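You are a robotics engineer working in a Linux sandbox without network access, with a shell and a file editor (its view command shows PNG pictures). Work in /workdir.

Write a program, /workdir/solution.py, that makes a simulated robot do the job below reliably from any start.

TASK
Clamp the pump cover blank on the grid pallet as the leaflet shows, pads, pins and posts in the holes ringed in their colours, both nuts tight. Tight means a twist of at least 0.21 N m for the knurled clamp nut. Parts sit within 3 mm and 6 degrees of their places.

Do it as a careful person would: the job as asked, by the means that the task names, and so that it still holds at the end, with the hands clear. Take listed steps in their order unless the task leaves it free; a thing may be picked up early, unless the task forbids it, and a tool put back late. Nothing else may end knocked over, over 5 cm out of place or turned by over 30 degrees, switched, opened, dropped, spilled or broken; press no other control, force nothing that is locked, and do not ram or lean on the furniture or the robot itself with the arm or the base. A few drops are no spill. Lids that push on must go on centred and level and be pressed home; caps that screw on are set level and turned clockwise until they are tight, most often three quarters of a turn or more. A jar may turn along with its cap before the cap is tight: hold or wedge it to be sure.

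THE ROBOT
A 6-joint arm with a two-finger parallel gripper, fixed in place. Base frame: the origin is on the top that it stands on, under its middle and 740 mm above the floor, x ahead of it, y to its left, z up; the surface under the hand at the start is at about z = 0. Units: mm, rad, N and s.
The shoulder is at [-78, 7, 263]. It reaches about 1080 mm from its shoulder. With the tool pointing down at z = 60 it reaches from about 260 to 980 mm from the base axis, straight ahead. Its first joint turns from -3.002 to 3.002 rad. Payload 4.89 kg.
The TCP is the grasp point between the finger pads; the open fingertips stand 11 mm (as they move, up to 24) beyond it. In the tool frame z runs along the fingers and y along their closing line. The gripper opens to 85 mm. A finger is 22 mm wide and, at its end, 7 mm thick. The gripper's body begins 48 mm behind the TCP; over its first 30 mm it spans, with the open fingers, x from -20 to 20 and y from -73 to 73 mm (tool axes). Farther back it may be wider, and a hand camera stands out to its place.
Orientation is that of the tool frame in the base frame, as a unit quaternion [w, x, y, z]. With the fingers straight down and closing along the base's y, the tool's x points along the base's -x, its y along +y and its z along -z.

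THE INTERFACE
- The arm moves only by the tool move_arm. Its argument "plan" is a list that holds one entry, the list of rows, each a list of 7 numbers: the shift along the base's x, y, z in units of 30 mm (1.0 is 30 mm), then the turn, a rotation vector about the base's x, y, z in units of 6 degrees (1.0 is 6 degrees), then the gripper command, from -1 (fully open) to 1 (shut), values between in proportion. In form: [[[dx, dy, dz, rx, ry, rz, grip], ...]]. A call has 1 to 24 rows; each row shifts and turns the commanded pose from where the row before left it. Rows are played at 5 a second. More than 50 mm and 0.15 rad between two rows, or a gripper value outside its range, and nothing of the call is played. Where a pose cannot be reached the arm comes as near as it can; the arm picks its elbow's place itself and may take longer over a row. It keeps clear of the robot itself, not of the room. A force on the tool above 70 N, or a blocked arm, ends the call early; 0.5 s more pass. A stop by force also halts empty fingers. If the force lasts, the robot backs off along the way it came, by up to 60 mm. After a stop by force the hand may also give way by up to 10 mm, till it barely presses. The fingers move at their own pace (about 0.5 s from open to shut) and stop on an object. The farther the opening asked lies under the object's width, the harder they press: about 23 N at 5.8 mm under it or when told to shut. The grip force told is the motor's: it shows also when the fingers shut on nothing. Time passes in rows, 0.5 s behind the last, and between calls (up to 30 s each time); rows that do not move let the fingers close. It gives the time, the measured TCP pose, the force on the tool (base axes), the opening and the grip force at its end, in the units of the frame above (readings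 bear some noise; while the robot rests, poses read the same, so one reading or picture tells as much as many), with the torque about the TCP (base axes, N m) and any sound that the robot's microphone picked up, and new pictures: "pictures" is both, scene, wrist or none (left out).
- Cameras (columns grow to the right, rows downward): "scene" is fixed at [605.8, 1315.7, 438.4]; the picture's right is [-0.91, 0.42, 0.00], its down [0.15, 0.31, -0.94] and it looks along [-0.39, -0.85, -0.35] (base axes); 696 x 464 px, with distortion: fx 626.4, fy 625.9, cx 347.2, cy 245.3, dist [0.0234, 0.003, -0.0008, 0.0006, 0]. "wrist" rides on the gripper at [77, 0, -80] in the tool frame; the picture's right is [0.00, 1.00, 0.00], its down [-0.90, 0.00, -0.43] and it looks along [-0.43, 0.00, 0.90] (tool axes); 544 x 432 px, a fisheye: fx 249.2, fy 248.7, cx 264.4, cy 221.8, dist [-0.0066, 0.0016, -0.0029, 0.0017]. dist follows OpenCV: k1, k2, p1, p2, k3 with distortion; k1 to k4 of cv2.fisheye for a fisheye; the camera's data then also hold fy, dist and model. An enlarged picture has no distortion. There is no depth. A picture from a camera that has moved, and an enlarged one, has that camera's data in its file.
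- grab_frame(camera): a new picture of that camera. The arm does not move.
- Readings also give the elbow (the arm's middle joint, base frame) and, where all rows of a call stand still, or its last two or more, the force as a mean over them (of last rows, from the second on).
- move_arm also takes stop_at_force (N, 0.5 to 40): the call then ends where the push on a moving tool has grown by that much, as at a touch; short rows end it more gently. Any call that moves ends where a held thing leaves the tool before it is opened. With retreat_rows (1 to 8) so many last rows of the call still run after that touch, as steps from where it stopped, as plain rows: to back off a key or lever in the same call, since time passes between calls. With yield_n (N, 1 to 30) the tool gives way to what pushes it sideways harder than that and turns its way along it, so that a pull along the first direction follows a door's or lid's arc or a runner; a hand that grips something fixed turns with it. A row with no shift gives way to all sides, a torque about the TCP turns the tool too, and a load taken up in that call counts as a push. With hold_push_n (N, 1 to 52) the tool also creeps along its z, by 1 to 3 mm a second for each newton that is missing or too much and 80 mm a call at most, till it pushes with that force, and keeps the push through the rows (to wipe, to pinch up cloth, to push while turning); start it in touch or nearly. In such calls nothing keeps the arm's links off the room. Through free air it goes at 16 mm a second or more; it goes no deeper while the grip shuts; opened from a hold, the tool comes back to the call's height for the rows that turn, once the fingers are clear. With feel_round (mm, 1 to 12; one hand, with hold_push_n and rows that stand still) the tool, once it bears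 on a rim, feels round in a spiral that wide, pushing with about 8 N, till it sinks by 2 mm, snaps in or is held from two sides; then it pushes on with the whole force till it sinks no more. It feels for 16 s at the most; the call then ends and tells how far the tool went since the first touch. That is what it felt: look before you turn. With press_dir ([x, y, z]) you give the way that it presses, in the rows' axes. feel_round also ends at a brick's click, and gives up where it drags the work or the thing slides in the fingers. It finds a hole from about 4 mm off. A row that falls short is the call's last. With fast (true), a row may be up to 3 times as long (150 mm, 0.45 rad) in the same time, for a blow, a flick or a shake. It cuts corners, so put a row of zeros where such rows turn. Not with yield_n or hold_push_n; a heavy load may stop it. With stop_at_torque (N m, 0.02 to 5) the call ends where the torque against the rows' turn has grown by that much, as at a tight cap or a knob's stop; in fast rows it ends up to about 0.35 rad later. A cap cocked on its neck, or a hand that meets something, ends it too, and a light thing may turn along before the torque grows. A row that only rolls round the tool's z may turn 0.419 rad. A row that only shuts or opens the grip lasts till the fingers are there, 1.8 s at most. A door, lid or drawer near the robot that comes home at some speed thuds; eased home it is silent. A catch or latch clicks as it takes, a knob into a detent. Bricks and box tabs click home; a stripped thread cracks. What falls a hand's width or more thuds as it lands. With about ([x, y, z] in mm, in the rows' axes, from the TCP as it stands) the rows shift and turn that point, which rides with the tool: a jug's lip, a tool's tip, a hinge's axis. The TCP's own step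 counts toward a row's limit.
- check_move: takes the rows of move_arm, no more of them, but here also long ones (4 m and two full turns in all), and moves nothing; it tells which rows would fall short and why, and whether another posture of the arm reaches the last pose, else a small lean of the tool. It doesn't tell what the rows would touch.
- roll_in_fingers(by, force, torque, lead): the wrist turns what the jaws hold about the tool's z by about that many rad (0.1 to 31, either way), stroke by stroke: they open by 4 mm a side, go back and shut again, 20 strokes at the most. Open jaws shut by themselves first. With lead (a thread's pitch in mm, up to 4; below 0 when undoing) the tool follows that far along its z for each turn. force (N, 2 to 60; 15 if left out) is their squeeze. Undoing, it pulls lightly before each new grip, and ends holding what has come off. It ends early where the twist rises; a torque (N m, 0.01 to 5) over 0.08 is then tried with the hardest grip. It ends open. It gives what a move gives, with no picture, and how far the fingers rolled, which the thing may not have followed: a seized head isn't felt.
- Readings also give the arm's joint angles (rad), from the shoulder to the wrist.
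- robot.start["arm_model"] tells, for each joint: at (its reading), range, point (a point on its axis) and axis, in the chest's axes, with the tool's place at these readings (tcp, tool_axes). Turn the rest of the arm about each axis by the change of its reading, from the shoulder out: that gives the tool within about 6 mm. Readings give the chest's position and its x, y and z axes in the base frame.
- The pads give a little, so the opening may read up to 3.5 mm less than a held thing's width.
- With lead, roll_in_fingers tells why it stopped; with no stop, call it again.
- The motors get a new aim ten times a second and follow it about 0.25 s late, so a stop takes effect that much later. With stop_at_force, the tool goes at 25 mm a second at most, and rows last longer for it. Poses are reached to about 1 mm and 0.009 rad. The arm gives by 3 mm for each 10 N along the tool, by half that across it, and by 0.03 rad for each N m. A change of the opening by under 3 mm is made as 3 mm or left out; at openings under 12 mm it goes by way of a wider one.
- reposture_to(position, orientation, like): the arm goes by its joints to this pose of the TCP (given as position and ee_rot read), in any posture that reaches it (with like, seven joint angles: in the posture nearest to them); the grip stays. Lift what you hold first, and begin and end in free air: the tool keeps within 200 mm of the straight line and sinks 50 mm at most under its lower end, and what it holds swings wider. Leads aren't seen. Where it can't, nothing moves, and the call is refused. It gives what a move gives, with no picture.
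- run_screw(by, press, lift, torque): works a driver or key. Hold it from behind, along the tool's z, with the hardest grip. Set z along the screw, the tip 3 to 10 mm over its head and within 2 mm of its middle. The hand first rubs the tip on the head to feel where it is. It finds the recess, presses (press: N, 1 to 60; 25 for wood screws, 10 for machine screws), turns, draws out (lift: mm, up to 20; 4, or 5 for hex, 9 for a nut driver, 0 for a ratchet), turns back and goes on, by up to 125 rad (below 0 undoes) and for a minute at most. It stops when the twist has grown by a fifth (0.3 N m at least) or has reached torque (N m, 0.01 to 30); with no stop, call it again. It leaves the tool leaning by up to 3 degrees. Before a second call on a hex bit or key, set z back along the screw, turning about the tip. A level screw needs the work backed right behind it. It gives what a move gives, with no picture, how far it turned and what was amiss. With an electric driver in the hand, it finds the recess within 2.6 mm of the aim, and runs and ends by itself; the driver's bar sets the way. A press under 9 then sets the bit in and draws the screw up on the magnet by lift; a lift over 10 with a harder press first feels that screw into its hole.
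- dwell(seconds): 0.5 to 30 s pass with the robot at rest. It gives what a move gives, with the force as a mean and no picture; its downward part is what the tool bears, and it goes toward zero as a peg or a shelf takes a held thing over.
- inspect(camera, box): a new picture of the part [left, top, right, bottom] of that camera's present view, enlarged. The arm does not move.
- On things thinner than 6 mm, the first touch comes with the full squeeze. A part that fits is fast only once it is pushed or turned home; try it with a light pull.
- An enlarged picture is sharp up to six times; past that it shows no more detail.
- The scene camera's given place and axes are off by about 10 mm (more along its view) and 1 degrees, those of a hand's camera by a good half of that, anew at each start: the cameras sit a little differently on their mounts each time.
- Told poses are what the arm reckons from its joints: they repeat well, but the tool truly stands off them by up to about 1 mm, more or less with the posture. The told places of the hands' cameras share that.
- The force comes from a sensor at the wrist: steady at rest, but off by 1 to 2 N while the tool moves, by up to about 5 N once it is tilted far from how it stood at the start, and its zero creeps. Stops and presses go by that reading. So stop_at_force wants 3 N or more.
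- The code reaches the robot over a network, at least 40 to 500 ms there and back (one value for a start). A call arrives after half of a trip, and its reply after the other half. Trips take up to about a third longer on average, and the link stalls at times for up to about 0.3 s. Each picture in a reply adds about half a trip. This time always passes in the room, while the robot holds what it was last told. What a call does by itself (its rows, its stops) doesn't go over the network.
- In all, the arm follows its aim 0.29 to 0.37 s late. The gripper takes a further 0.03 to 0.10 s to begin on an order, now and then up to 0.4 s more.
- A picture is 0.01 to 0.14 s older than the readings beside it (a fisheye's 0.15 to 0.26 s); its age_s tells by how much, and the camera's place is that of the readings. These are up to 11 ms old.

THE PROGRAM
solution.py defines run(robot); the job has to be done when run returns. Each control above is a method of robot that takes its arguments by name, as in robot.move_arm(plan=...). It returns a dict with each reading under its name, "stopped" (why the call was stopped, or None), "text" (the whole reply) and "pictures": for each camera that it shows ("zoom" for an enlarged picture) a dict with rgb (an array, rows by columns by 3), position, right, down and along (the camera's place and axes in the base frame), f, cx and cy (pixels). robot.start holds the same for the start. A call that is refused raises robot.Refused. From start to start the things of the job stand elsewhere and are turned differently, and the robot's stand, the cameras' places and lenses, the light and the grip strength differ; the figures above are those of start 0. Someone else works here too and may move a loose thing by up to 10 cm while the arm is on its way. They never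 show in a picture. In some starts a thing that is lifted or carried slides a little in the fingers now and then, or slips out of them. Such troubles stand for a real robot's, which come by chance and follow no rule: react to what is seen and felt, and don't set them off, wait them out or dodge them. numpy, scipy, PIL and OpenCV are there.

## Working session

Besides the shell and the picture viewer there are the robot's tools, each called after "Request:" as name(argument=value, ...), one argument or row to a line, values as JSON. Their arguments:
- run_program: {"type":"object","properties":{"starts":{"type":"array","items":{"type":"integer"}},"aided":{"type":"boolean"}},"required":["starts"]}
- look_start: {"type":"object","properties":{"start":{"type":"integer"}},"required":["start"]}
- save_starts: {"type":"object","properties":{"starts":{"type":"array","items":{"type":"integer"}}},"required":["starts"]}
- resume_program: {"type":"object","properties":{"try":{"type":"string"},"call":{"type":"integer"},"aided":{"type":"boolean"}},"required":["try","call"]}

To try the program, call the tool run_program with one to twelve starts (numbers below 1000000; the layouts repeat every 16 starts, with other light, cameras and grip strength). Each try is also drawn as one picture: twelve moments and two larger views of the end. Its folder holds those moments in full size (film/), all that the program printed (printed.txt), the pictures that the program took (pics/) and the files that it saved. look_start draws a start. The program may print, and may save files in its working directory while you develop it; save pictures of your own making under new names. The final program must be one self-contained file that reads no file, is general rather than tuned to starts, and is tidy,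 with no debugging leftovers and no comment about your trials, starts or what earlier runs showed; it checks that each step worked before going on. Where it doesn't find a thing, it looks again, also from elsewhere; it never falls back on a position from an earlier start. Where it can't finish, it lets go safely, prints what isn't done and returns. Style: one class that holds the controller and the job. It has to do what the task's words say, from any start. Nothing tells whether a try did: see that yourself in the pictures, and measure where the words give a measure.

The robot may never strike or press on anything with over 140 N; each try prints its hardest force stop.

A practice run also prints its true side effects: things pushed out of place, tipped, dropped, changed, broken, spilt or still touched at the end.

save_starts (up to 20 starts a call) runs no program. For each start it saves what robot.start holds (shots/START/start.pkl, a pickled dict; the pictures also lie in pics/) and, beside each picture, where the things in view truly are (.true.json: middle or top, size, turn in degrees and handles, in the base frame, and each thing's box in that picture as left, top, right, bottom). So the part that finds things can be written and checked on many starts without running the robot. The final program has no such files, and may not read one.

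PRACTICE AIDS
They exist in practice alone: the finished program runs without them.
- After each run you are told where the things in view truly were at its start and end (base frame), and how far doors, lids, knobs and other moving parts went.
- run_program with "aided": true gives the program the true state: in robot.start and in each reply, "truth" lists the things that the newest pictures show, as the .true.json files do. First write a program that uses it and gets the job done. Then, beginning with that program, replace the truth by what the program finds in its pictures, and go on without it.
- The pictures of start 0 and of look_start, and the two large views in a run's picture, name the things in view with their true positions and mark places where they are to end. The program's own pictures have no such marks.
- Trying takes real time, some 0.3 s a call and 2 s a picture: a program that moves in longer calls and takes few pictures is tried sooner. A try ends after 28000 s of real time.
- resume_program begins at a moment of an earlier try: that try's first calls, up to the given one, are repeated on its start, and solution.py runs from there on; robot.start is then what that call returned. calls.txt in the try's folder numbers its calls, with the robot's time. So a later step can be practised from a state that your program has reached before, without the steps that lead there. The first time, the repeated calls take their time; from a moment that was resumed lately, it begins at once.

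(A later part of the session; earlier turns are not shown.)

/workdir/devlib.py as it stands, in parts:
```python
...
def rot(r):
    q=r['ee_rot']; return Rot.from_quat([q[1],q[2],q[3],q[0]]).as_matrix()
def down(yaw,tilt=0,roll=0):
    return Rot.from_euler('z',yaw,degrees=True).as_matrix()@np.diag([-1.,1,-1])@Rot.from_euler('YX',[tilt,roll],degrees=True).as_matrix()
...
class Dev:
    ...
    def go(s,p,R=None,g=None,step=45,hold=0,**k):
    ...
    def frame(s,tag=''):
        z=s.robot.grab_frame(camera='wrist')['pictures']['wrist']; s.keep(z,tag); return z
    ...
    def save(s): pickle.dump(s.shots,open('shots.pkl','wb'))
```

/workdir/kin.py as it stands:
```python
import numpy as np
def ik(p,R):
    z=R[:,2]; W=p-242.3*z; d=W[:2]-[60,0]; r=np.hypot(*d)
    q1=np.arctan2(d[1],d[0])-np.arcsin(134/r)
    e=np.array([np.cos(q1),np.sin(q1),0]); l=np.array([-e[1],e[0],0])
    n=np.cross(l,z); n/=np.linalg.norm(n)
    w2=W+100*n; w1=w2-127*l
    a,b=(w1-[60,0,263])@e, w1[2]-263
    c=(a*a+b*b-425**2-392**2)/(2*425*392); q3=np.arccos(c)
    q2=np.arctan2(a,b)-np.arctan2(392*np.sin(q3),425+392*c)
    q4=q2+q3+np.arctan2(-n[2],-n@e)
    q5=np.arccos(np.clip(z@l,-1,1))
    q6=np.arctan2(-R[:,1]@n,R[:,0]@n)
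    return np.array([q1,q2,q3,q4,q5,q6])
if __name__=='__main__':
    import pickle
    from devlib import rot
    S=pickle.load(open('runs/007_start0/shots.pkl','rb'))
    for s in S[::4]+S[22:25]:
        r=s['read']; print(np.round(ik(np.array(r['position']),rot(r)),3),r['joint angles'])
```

Request:
resume_program(
  try="009_start0",
  call=150,
)

```text
start 0: the program ran to its end; ended at 469 s after 76 calls; force stops 0; side effects: none; picture: runs/010_start0/film.png
truly, at the start (base frame, mm): rest pad middle [331.0, 452.0, 16.0], turned 111.0 degrees; rest pad middle [87.0, 407.0, 16.0], turned 93.0 degrees; rest pad middle [-9.0, 408.0, 16.0], turned -173.0 degrees; locating pin middle [356.0, 253.0, 24.0], turned -84.0 degrees; locating pin middle [265.0, 330.0, 24.0], turned 139.0 degrees; heel post middle [85.0, 491.0, 26.0], turned 0.0 degrees; heel post middle [287.0, 395.0, 26.0], turned 129.0 degrees; pump cover blank middle [278.0, 673.0, 17.0], turned 93.0 degrees; clamp arm middle [206.0, 821.0, 8.0], turned 170.0 degrees; thick washer middle [105.0, 641.0, 5.0], turned 89.0 degrees; clamp arm middle [-69.0, 734.0, 8.0], turned 157.0 degrees; thick washer middle [148.0, 741.0, 5.0], turned 32.0 degrees; knurled clamp nut middle [48.0, 732.0, 7.0], turned -123.0 degrees; knurled clamp nut middle [50.0, 572.0, 7.0], turned 159.0 degrees; pallet leaflet middle [-155.0, 469.0, 133.0], turned 94.0 degrees; grid pallet middle [178.0, 450.0, 42.0], turned 90.0 degrees
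truly, at the end (base frame, mm): rest pad middle [175.0, 485.0, 22.0], turned 93.0 degrees; rest pad middle [210.0, 415.0, 22.0], turned 97.0 degrees; locating pin middle [140.0, 450.0, 30.0], turned -84.0 degrees; locating pin middle [210.0, 485.0, 30.0], turned 145.0 degrees; heel post middle [175.0, 555.0, 32.0], turned 0.0 degrees; heel post middle [175.0, 345.0, 32.0], turned 128.0 degrees; pump cover blank middle [174.0, 450.0, 55.0], turned 90.0 degrees; clamp arm middle [175.0, 526.0, 58.0], turned 90.0 degrees; thick washer middle [175.0, 380.0, 23.0], turned 90.0 degrees; clamp arm middle [95.0, 491.0, 11.0], turned -66.0 degrees; thick washer middle [175.0, 520.0, 71.0], turned 32.0 degrees; knurled clamp nut middle [175.0, 520.0, 83.0], turned 68.0 degrees; knurled clamp nut middle [50.0, 572.0, 7.0], turned 159.0 degrees; grid pallet middle [178.0, 450.0, 42.0], turned 90.0 degrees; pallet leaflet middle [-155.0, 469.0, 133.0], turned 94.0 degrees; pin holder middle [150.0, 190.0, 9.0], turned 90.0 degrees
rip arm cmd [-69.5 734.3  26.8] err [-0.2 -0.4 -0.3] F [-0.2, -0.7, 0.5] M [0.02, -0.05, 0.02] w 22.0 22.5 t 247.2
hover cmd [174.9 373.5 114.8] err [-61.6  87.1  33.5] F [-0.1, -0.5, -1.9] M [0.06, -0.01, 0.0] w 22.0 22.7 t 255.6
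in: seat z 76.8 cmd [113.3 460.6  72.8] err [0.6 0.8 1.4] F [-0.5, 0.5, 2.3] M [0.23, -0.17, 0.04] w 22.0 22.2 t 265.3
grip washer cmd [147.6 739.8  24.2] err [-0.1  0.1  1.3] F [-0.2, -0.2, -0.1] M [0.03, -0.03, 0.02] w 21.2 22.5 t 278.6
hover cmd [174.9 519.7 112.2] err [0.  0.2 0.2] F [0.4, -0.2, 0.2] M [0.02, 0.07, 0.01] w 21.2 22.6 t 284.5
STOP stopped in row 14: the force on the tool changed by as much as was asked; the commanded pose now lies on the row's line, as far along as the tool got
in: seat z 90.2 cmd [175.  519.6  91.3] err [0. 0. 0.] F [-0.2, -0.8, 1.1] M [0.09, 0.01, 0.02] w 21.2 22.7 t 288.4
grip washer cmd [103.5 640.1  25.2] err [0.1 0.  0.2] F [-0.2, -0.9, 0.8] M [0.1, -0.04, 0.02] w 21.2 23.0 t 298.3
hover cmd [174.9 379.5 113.2] err [ 0.6 -0.1 -1.2] F [0.3, -1.1, -0.4] M [0.15, 0.05, 0.01] w 21.2 23.0 t 305.4
in: seat z 91.2 cmd [175.5 379.4  87.2] err [-0.5  0.   0.6] F [1.1, -0.1, 0.0] M [0.0, 0.17, 0.02] w 21.2 22.9 t 309.2
grip nut cmd [ 46.9 730.7  26.1] err [ 0.1 -0.1 -0.1] F [-0.3, -0.8, 0.4] M [0.09, -0.03, 0.02] w 29.2 23.2 t 320.0
hover cmd [174.9 519.7 114.1] err [ 0.7 -0.5  0.2] F [-0.5, -0.1, 0.2] M [0.0, -0.07, 0.02] w 29.2 22.6 t 327.1
STOP stopped in row 7: the force on the tool changed by as much as was asked; the commanded pose now lies on the row's line, as far along as the tool got
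in: seat z 102.1 cmd [175.1 519.1 108.5] err [0. 0. 0.] F [0.1, -0.2, 0.4] M [-0.02, 0.01, 0.02] w 29.2 22.9 t 329.5
push cmd [175.1 519.1 108.5] err [ 0.   0.1 -0.1] F [-1.5, -3.9, 3.3] M [-0.02, 0.01, 0.02] w 29.2 22.9 t 331.1
   ['mean force: [-1.16, -3.48, 3.75]']
turn cmd [175.1 519.1 108.5] err [-0.2  0.8 -0.4] F [-2.8, 0.4, 2.8] M [0.06, 0.03, 0.04] w 29.2 23.1 t 333.9
   []
roll cmd [175.1 519.1 108.5] err [-0.2  0.4 -4.1] F [0.1, -0.7, -0.2] M [0.11, 0.03, 0.01] w 44.4 0.1 t 395.6
   ['mean force: [0.07, -0.45, -0.14]', 'fingers rolled: 16.755', 'strokes: 6']
[1.103, 0.414, 0.0, 2.049, 2.456, 1.58, 2.669]
roll cmd [174.9 519.5 104.4] err [ 0.   0.1 -4.3] F [0.1, 0.1, -0.4] M [-0.02, 0.02, 0.0] w 44.4 0.1 t 465.3
   ['mean force: [0.19, -0.03, -0.42]', 'fingers rolled: 14.765', 'strokes: 7', 'stopped: the twist at the wrist rose to the torque asked for']
[1.103, 0.422, 0.0, 2.053, 2.471, 1.58, 1.527]
```

```bash
cd /workdir
head -8 runs/010_start0/printed.txt | cut -c1-150; python3 -c "
import pickle,numpy as np,cv2
S=pickle.load(open('runs/010_start0/shots.pkl','rb'))
ims=[cv2.resize(s['pic']['rgb'][...,::-1],(380,380),interpolation=cv2.INTER_AREA) for s in S]
ims=[ims[i] for i in (0,2,4,6)]
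cv2.imwrite('t.png',np.vstack([np.hstack(ims[i:i+4]) for i in range(0,len(ims),4)]))
"
```

```text
grip arm cmd [206.4 821.   26.2] err [ 0.   0.1 -0.4] F [0.0, -0.5, 0.8] M [0.01, 0.01, 0.01] w 22.0 23.0 t 222.9
hover cmd [174.9 525.7 114.2] err [-0.1  0.2  0.4] F [0.2, -0.4, -1.7] M [0.05, 0.03, 0.02] w 22.0 23.1 t 230.8
STOP stopped in row 22: the force on the tool changed by as much as was asked; the commanded pose now lies on the row's line, as far along as the tool
in: seat z 76.2 cmd [174.5 525.6  76.3] err [0. 0. 0.] F [0.3, -0.4, -1.2] M [0.09, 0.01, 0.03] w 22.0 23.1 t 236.5
grip arm cmd [-69.5 734.3  26.8] err [-0.2 -0.4 -0.3] F [-0.2, -0.7, 0.5] M [0.02, -0.05, 0.02] w 22.0 22.5 t 247.2
hover cmd [174.9 373.5 114.8] err [-61.6  87.1  33.5] F [-0.1, -0.5, -1.9] M [0.06, -0.01, 0.0] w 22.0 22.7 t 255.6
in: seat z 76.8 cmd [113.3 460.6  72.8] err [0.6 0.8 1.4] F [-0.5, 0.5, 2.3] M [0.23, -0.17, 0.04] w 22.0 22.2 t 265.3
grip washer cmd [147.6 739.8  24.2] err [-0.1  0.1  1.3] F [-0.2, -0.2, -0.1] M [0.03, -0.03, 0.02] w 21.2 22.5 t 278.6
```

View /workdir/t.png

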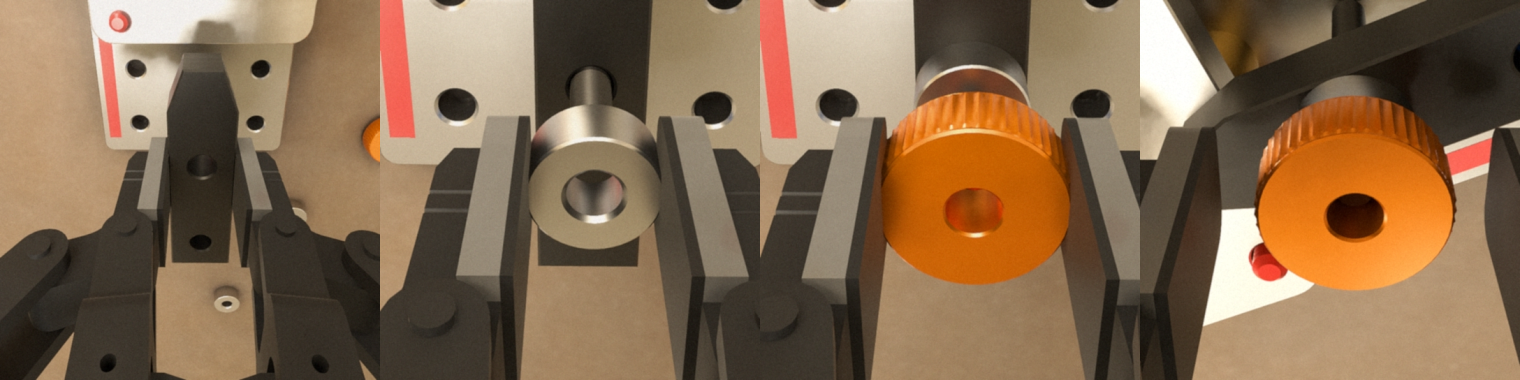

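```bash
cd /workdir; cat > solution.py <<'EOF'
import sys,re; sys.path.insert(0,'/workdir')
from devlib import *
from kin import ik
def run(robot):
    d=Dev(robot); A=np.array
    d.go([d.p[0],d.p[1],360]); d.go([480,-120,360],down(-20))
    d.go([400,-60,200],down(-10,-25),hold=1); d.frame('base')
    d.go([360,-250,200],down(-50,-25),hold=1); d.frame('base')
    d.go([380,120,200],down(10,-25),hold=1); d.frame('base')
    d.go([480,-120,450],down(-20,-65),hold=1); d.frame('base')
    d.go([420,-200,200],down(-30),hold=1)
    p0=A(d.r['position']); R0=rot(d.r); rng=np.random.default_rng(1); data=[]
    while len(data)<330:
        kind=len(data)%3
        yaw=rng.uniform(-170,60); la=rng.uniform(0,np.radians(55))*(rng.random()<.75); ld=np.radians(rng.uniform(-130,60))
        R=Rot.from_rotvec(la*A([-np.sin(ld),np.cos(ld),0])).as_matrix()@down(yaw)
        z=rng.choice([25,30,40,80,150,250])
        if kind==0: a=A([rng.uniform(300,450),rng.uniform(-650,-250),z]); b=A([-250,a[1],z])
        elif kind==1: a=A([rng.uniform(250,400),rng.uniform(-400,-250),z]); b=A([-200,rng.uniform(-350,-200),z])
        else:
            th=np.radians(rng.uniform(-70,50)); e=A([np.cos(th),np.sin(th),0]); a=450*e+[60,0,z]; b=40*e+[60,0,z]
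        with np.errstate(all='ignore'):
            q=ik(a,R)
        if not np.isfinite(q).all() or abs(q[5])>2.3: continue
        rows=[list((A([a[0],a[1],max(z,150)])-p0)/30)+list(np.degrees(Rot.from_matrix(R@R0.T).as_rotvec())/6)+[-1],[0,0,(z-max(z,150))/30,0,0,0,-1],list((b-a)/30)+[0,0,0,-1]]
        t=robot.check_move(plan=[rows])['text']; data.append((a,b,R,t))
    pickle.dump(data,open('probe.pkl','wb')); d.save()
EOF
```

```text
(no output)
```

Request:
run_program(
  starts=[10],
)

```text
start 10: the program ran to its end; ended at 86 s after 341 calls; force stops 0; side effects: none; picture: runs/011_start10/film.png
truly, at the start (base frame, mm): rest pad middle [856.0, -55.0, 16.0], turned 108.0 degrees; rest pad middle [553.0, -305.0, 16.0], turned -97.0 degrees; rest pad middle [594.0, -331.0, 16.0], turned -20.0 degrees; locating pin middle [610.0, -274.0, 24.0], turned 93.0 degrees; locating pin middle [635.0, -310.0, 24.0], turned -105.0 degrees; heel post middle [771.0, -13.0, 26.0], turned 133.0 degrees; heel post middle [542.0, -259.0, 26.0], turned 113.0 degrees; pump cover blank middle [279.0, -96.0, 17.0], turned 167.0 degrees; clamp arm middle [168.0, -70.0, 8.0], turned -98.0 degrees; thick washer middle [424.0, -290.0, 5.0], turned -68.0 degrees; clamp arm middle [201.0, -427.0, 8.0], turned -131.0 degrees; thick washer middle [483.0, -62.0, 5.0], turned 92.0 degrees; knurled clamp nut middle [478.0, -286.0, 7.0], turned 133.0 degrees; knurled clamp nut middle [265.0, -232.0, 7.0], turned 171.0 degrees; grid pallet middle [500.0, -172.0, 42.0], turned 180.0 degrees; pin holder middle [760.0, -200.0, 9.0], turned 180.0 degrees
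truly, at the end (base frame, mm): rest pad middle [856.0, -55.0, 16.0], turned 108.0 degrees; rest pad middle [553.0, -305.0, 16.0], turned -97.0 degrees; rest pad middle [594.0, -331.0, 16.0], turned -20.0 degrees; locating pin middle [610.0, -274.0, 24.0], turned 93.0 degrees; locating pin middle [635.0, -310.0, 24.0], turned -105.0 degrees; heel post middle [771.0, -13.0, 26.0], turned 133.0 degrees; heel post middle [542.0, -259.0, 26.0], turned 113.0 degrees; pump cover blank middle [279.0, -96.0, 17.0], turned 167.0 degrees; clamp arm middle [168.0, -70.0, 8.0], turned -98.0 degrees; thick washer middle [424.0, -290.0, 5.0], turned -68.0 degrees; clamp arm middle [201.0, -427.0, 8.0], turned -131.0 degrees; thick washer middle [483.0, -62.0, 5.0], turned 92.0 degrees; knurled clamp nut middle [478.0, -286.0, 7.0], turned 133.0 degrees; knurled clamp nut middle [265.0, -232.0, 7.0], turned 171.0 degrees; pallet leaflet middle [467.0, -465.0, 133.0], turned 180.0 degrees; grid pallet middle [500.0, -172.0, 42.0], turned 180.0 degrees
```

```bash
cd /workdir; cat > probe_an.py <<'EOF'
import pickle,re,numpy as np,cv2,collections
from kin import ik
np.set_printoptions(suppress=True,precision=2,linewidth=200)
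S=pickle.load(open('runs/011_start10/shots.pkl','rb'))
ims=[s['pic']['rgb'][...,::-1] for s in S]
cv2.imwrite('t.png',np.vstack([np.hstack(ims[:2]),np.hstack(ims[2:])]))
D=pickle.load(open('runs/011_start10/probe.pkl','rb')); C=collections.Counter(); B=[]
for a,b,R,t in D:
    m=re.search(r'\(row (\d+): (.*?); short by ([\d.]+) mm and ([\d.]+)',t)
    C[(m.group(1),m.group(2)) if m else t]+=1
    if m and m.group(1)=='3':
        p=b+(a-b)/np.linalg.norm(a-b)*float(m.group(3)); B.append((p,R,m.group(2),ik(p,R),float(m.group(4)),(b-a)/np.linalg.norm(a-b)))
print(C); pickle.dump(B,open('bound.pkl','wb'))
import matplotlib; matplotlib.use('Agg')
EOF
python3 probe_an.py 2>&1 | tail -3; python3 -c "
import pickle,numpy as np
np.set_printoptions(suppress=True,precision=2,linewidth=200)
B=pickle.load(open('/workdir/bound.pkl','rb'))
B=[b for b in B if 'body' in b[2]]
B.sort(key=lambda b:b[3][0])
for b in B[::4]: print(b[0].astype(int),b[1][:,2],b[3],b[4])
"
```

```text
    import matplotlib; matplotlib.use('Agg')
    ^^^^^^^^^^^^^^^^^
ModuleNotFoundError: No module named 'matplotlib'
[ -52 -235  250] [ 0.  0. -1.] [-2.55 -0.63  2.5   1.86  1.57 -0.86] 0.0
[ -33 -250  150] [ 0.  0. -1.] [-2.45 -0.38  2.69  2.31  1.57 -0.98] 0.0
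[ -32 -292  150] [-0.29 -0.11 -0.95] [-2.18 -0.2   2.75  2.82  1.75 -2.72] 0.0
[  53 -272  150] [ 0.  0. -1.] [-2.11 -0.35  2.68  2.33  1.57 -2.91] 0.0
[-128 -616   30] [ 0.02  0.05 -1.  ] [-2.07  0.75  1.68  2.37  1.58  0.47] 0.0
[-118 -648   80] [ 0.01  0.05 -1.  ] [-2.03  0.71  1.58  2.24  1.58  0.67] 0.0
[  72 -286   80] [ 0.  0. -1.] [-2.01  0.03  2.74  2.77  1.57 -1.39] 0.0
[ -72 -265  150] [-0.35  0.66 -0.67] [-2.    0.2   2.29  1.89  2.21 -2.65] 0.0
[  89 -333   30] [ 0.44  0.68 -0.59] [-1.99  0.63  2.05  1.75  1.45 -1.93] 0.0
[ -71 -625   80] [ 0.  0. -1.] [-1.99  0.64  1.74  2.38  1.57 -0.69] 0.0
[  80 -289  150] [ 0.  0. -1.] [-1.98 -0.28  2.64  2.36  1.57 -2.3 ] 0.0
[  56 -321   80] [ 0.16  0.47 -0.87] [-1.98  0.29  2.29  2.05  1.62 -1.39] 0.0
[  86 -336  250] [ 0.4   0.71 -0.58] [-1.97  0.25  1.87  1.17  1.48 -0.93] 0.0
[  -8 -460   25] [ 0.06  0.36 -0.93] [-1.97  0.59  1.99  2.21  1.65 -0.03] 0.0
[  39 -298   40] [ 0.13  0.76 -0.63] [-1.95  0.57  2.11  1.81  1.74 -2.17] 0.0
[ -66 -461   30] [-0.38 -0.07 -0.92] [-1.95  0.6   2.32  3.14  1.91 -1.9 ] 0.0
[ -94 -411  250] [-0.52  0.11 -0.85] [-1.95  0.03  2.21  2.34  2.12 -1.51] 0.0
[   7 -512  150] [ 0.  0. -1.] [-1.94  0.29  2.07  2.36  1.57 -2.44] 0.0
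[  70 -321   40] [ 0.08  0.35 -0.93] [-1.93  0.34  2.41  2.39  1.62 -0.03] 0.0
[  70 -282  150] [ 0.09  0.54 -0.84] [-1.93  0.08  2.29  1.8   1.68  0.16] 0.0
[ -17 -603  150] [ 0.  0. -1.] [-1.92  0.47  1.8   2.26  1.57 -1.92] 0.0
[  91 -312  250] [ 0.  0. -1.] [-1.91 -0.42  2.41  1.99  1.57 -0.65] 0.0
[  89 -318  250] [-0. -0. -1.] [-1.91 -0.4   2.4   2.    1.57 -0.68] 0.0
[ -10 -586  150] [-0.03  0.   -1.  ] [-1.91  0.43  1.85  2.3   1.6  -1.39] 0.0
[  28 -315  250] [-0.26  0.03 -0.97] [-1.9  -0.36  2.42  2.11  1.83 -0.84] 0.0
[  41 -472   40] [ 0.  0. -1.] [-1.9   0.48  2.25  2.72  1.57  1.  ] 0.0
[  60 -297   25] [-0.19 -0.06 -0.98] [-1.89  0.48  2.77  3.36  1.73 -2.48] 0.0
[  89 -334  250] [ 0.  0. -1.] [-1.89 -0.35  2.37  2.02  1.57  0.49] 0.0
[ -57 -322   40] [-0.56  0.22 -0.8 ] [-1.89  0.54  2.52  3.02  2.21 -2.78] 0.0
[  81 -374  250] [ 0.06  0.18 -0.98] [-1.88 -0.12  2.16  1.85  1.57 -2.77] 0.0
[  91 -347  250] [ 0.  0. -1.] [-1.87 -0.31  2.34  2.04  1.57 -2.27] 0.0
[  31 -298  150] [-0.26  0.17 -0.95] [-1.87 -0.1   2.53  2.34  1.87 -2.78] 0.0
[  85 -364  150] [ 0.03  0.14 -0.99] [-1.87  0.02  2.36  2.23  1.58 -2.72] 0.0
[  88 -374   80] [ 0.  0. -1.] [-1.86  0.21  2.5   2.71  1.57 -2.13] 0.0
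[  89 -279   30] [-0.12 -0.   -0.99] [-1.86  0.37  2.78  3.18  1.69 -0.21] 0.0
[  -2 -314   25] [-0.41  0.15 -0.9 ] [-1.85  0.5   2.58  3.05  2.03 -2.89] 0.0
[ 106 -323   40] [ 0.  0. -1.] [-1.85  0.31  2.66  2.96  1.57 -2.61] 0.0
[  97 -353   25] [ 0.  0. -1.] [-1.85  0.4   2.58  2.98  1.57 -1.15] 0.0
[  98 -342   25] [-0.01  0.01 -1.  ] [-1.85  0.39  2.6   2.98  1.58  0.01] 0.0
[ 106 -327   25] [ 0.  0. -1.] [-1.85  0.38  2.65  3.03  1.57  0.75] 0.0
[ -87 -317   40] [-0.78  0.12 -0.61] [-1.84  0.81  2.55  3.51  2.48 -1.02] 0.0
[  -2 -298   80] [-0.43  0.22 -0.88] [-1.84  0.25  2.57  2.71  2.06 -0.83] 0.0
[ 135 -269   25] [ 0.04  0.07 -1.  ] [-1.82  0.33  2.75  3.01  1.55 -1.27] 0.0
[ 141 -271   25] [ 0.  0. -1.] [-1.77  0.37  2.78  3.15  1.57 -0.86] 0.0
[ 162 -251   80] [ 0.  0. -1.] [-1.7  -0.01  2.78  2.77  1.57 -1.68] 0.0
[ 173 -281   40] [ 0.  0. -1.] [-1.65  0.29  2.72  3.01  1.57  0.77] 0.0
[ 219 -154   80] [ 0.15  0.33 -0.93] [-1.62 -0.12  2.77  2.3   1.44  0.7 ] 0.0
[  41 -250  150] [-0.61 -0.06 -0.79] [-1.6  -0.08  2.78  2.8   2.22 -0.53] 0.0
[  63 -295   25] [-0.55  0.02 -0.84] [-1.57  0.57  2.65  3.19  2.15  0.66] 0.0
[ 203 -265   25] [-0.   0.1 -1. ] [-1.54  0.34  2.67  2.91  1.57  0.82] 0.0
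[ 213 -258   25] [ 0.  0. -1.] [-1.5   0.37  2.73  3.1   1.57  0.84] 0.0
[ 255 -111  250] [ 0.15  0.59 -0.79] [-1.48 -0.42  2.39  1.34  1.36 -1.84] 0.0
[ 261 -108   40] [ 0.13  0.78 -0.61] [-1.45  0.42  2.52  2.05  1.35 -1.68] 0.0
[ 200 -124  250] [-0.09  0.2  -0.98] [-1.41 -0.74  2.49  1.54  1.63 -1.33] 0.0
[ 173 -286   30] [-0.27 -0.32 -0.91] [-1.37  0.67  2.78  3.72  1.9  -1.17] 0.0
[ 232 -150  150] [ 0.  0. -1.] [-1.34 -0.59  2.77  2.18  1.57 -0.88] 0.0
[ 261 -198   30] [ 0.  0. -1.] [-1.27  0.34  2.78  3.12  1.57  1.52] 0.0
[ 205 -176   30] [-0.3   0.14 -0.94] [-1.22  0.29  2.72  2.77  1.81 -2.21] 0.0
[ 292 -147   40] [ 0.04  0.09 -0.99] [-1.15  0.23  2.79  2.94  1.5  -1.67] 0.0
[240 -61 250] [ 0.  0. -1.] [-1.11 -0.99  2.57  1.58  1.57 -0.01] 0.0
[243 -45 250] [ 0.  0. -1.] [-1.03 -1.    2.57  1.57  1.57  0.28] 0.0
[ 203 -140   30] [-0.43  0.   -0.9 ] [-1.    0.33  2.77  2.84  1.95  0.81] 0.0
[277 -71 150] [ 0.  0. -1.] [-0.94 -0.59  2.77  2.18  1.57 -1.15] 0.0
[355 103  25] [ 0.2   0.78 -0.6 ] [-0.86  0.61  2.78  2.74  0.86 -1.3 ] 0.0
[ 268 -164   80] [-0.22 -0.3  -0.93] [-0.84  0.17  2.78  3.03  1.94 -0.78] 0.0
[256   7 250] [-0.25  0.35 -0.9 ] [-0.81 -0.59  2.43  1.41  1.51  0.71] 0.0
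[299 -32  40] [-0.12  0.15 -0.98] [-0.76  0.17  2.78  2.76  1.54 -1.55] 0.0
[218 108  80] [-0.36  0.61 -0.7 ] [-0.73  0.01  2.78  2.02  1.35  0.54] 0.0
[329 -40  80] [ 0.  0. -1.] [-0.66 -0.01  2.78  2.77  1.57 -0.43] 0.0
[223   1  40] [-0.45  0.08 -0.89] [-0.58  0.17  2.77  2.49  1.75  1.38] 0.0
[252 -66  30] [-0.36 -0.26 -0.89] [-0.51  0.37  2.78  2.94  1.99  0.87] 0.0
[218  34 150] [-0.46  0.09 -0.88] [-0.48 -0.38  2.64  1.78  1.7   1.68] 0.0
[279 148 250] [ 0.16  0.33 -0.93] [-0.4  -0.97  2.62  1.67  1.2   1.38] 0.0
[300   0  40] [-0.15 -0.18 -0.97] [-0.34  0.26  2.78  2.95  1.79  0.15] 0.0
[376 136  25] [ 0.15  0.36 -0.92] [-0.31  0.51  2.77  3.32  1.18 -0.53] 0.0
[193 -18 150] [-0.63 -0.33 -0.7 ] [-0.26 -0.16  2.61  1.81  2.07 -0.95] 0.0
[265  72  25] [-0.23 -0.11 -0.97] [-0.13  0.28  2.79  2.85  1.71 -0.38] 0.0
[156  47  30] [-0.7  -0.34 -0.63] [-0.02  0.44  2.66  2.26  1.93  0.44] 0.0
```

View /workdir/t.png

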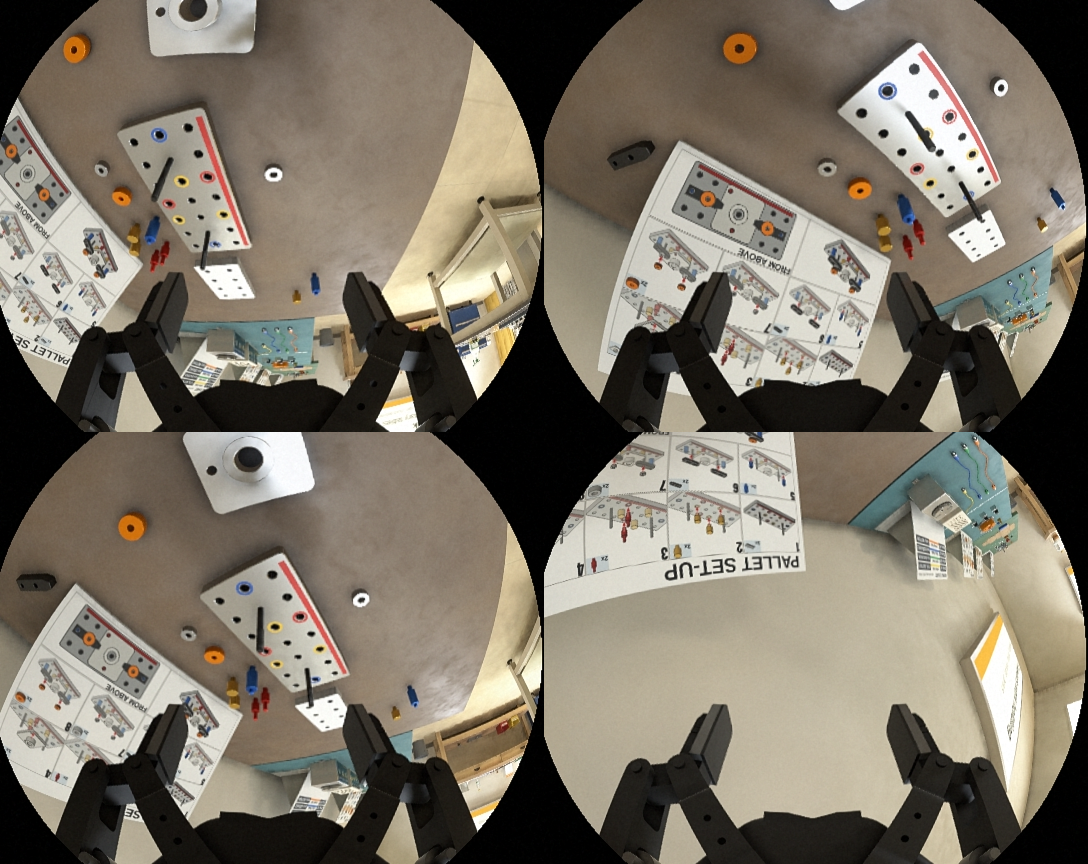

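```bash
cd /workdir; ls; cat devlib.py; cat kin.py
```

```text
__pycache__
bound.pkl
cal1.py
devlib.py
kin.py
m_scene0.png
m_scene1.png
m_wrist0.png
m_wrist1.png
meas.py
pics
probe_an.py
runs
shots
solution.py
start0
t.png
t2.png
vis0.py
import numpy as np, pickle
from scipy.spatial.transform import Rotation as Rot
def rot(r):
    q=r['ee_rot']; return Rot.from_quat([q[1],q[2],q[3],q[0]]).as_matrix()
def down(yaw,tilt=0,roll=0):
    return Rot.from_euler('z',yaw,degrees=True).as_matrix()@np.diag([-1.,1,-1])@Rot.from_euler('YX',[tilt,roll],degrees=True).as_matrix()
CAM_P=np.array([77,0,-80.3]); CAM_R=np.array([[0,1,0],[-0.9028,0,-0.430],[-0.430,0,0.9028]]).T
class Dev:
    def __init__(s,robot):
        s.robot=robot; s.r=robot.start; s.p=np.array(s.r['position']); s.R=rot(s.r); s.g=-1; s.shots=[]
    def go(s,p,R=None,g=None,step=45,hold=0,**k):
        R=s.R if R is None else R; s.g=s.g if g is None else g
        p=np.array(p,float); d=p-s.p; w=Rot.from_matrix(R@s.R.T).as_rotvec()
        n=int(max(1,np.ceil(np.linalg.norm(d)/step),np.ceil(np.linalg.norm(w)/0.14)))
        rows=[list(d/n/30)+list(np.degrees(w)/n/6)+[s.g]]*n+[[0]*6+[s.g]]*hold
        for i in range(0,len(rows),24):
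            s.r=s.robot.move_arm(plan=[rows[i:i+24]],**k)
            if s.r['stopped']: break
        s.p,s.R=p,R
        if s.r['stopped']:
            print('STOP',s.r['stopped']); s.p=np.array(s.r['position'])
        return s.r
    def say(s,tag=''):
        r=s.r; print(tag,'cmd',np.round(s.p,2),'err',np.round(r['position']-s.p,2),'F',r['contact_force'],'M',r['moment'],'w',r['width'],r['grasp_force'],'t',r['time'])
    def zoom(s,pt,rad,tag=''):
        c=s.p+s.R@CAM_P; M=s.R@CAM_R; v=M.T@(np.array(pt)-c); d=np.linalg.norm(v)
        th=np.arctan2(np.hypot(*v[:2]),v[2]); uv=np.array([264.4,221.8])+249*th*v[:2]/max(1e-9,np.hypot(*v[:2]))
        h=max(45.4,249*np.arctan(rad/d))
        box=[int(max(0,uv[0]-h)),int(max(0,uv[1]-h)),int(min(544,uv[0]+h)),int(min(432,uv[1]+h))]
        z=s.robot.inspect(camera='wrist',box=box)['pictures']['zoom']
        s.keep(z,tag); return z
    def frame(s,tag=''):
        z=s.robot.grab_frame(camera='wrist')['pictures']['wrist']; s.keep(z,tag); return z
    def keep(s,z,tag):
        s.shots.append(dict(tag=tag,pic=z,p=s.p.copy(),R=s.R.copy(),read={k:v for k,v in s.r.items() if k not in('pictures','truth')}))
    def save(s): pickle.dump(s.shots,open('shots.pkl','wb'))
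import numpy as np
def ik(p,R):
    z=R[:,2]; W=p-242.3*z; d=W[:2]-[60,0]; r=np.hypot(*d)
    q1=np.arctan2(d[1],d[0])-np.arcsin(134/r)
    e=np.array([np.cos(q1),np.sin(q1),0]); l=np.array([-e[1],e[0],0])
    n=np.cross(l,z); n/=np.linalg.norm(n)
    w2=W+100*n; w1=w2-127*l
    a,b=(w1-[60,0,263])@e, w1[2]-263
    c=(a*a+b*b-425**2-392**2)/(2*425*392); q3=np.arccos(c)
    q2=np.arctan2(a,b)-np.arctan2(392*np.sin(q3),425+392*c)
    q4=q2+q3+np.arctan2(-n[2],-n@e)
    q5=np.arccos(np.clip(z@l,-1,1))
    q6=np.arctan2(-R[:,1]@n,R[:,0]@n)
    return np.array([q1,q2,q3,q4,q5,q6])
if __name__=='__main__':
    import pickle
    from devlib import rot
    S=pickle.load(open('runs/007_start0/shots.pkl','rb'))
    for s in S[::4]+S[22:25]:
        r=s['read']; print(np.round(ik(np.array(r['position']),rot(r)),3),r['joint angles'])
```

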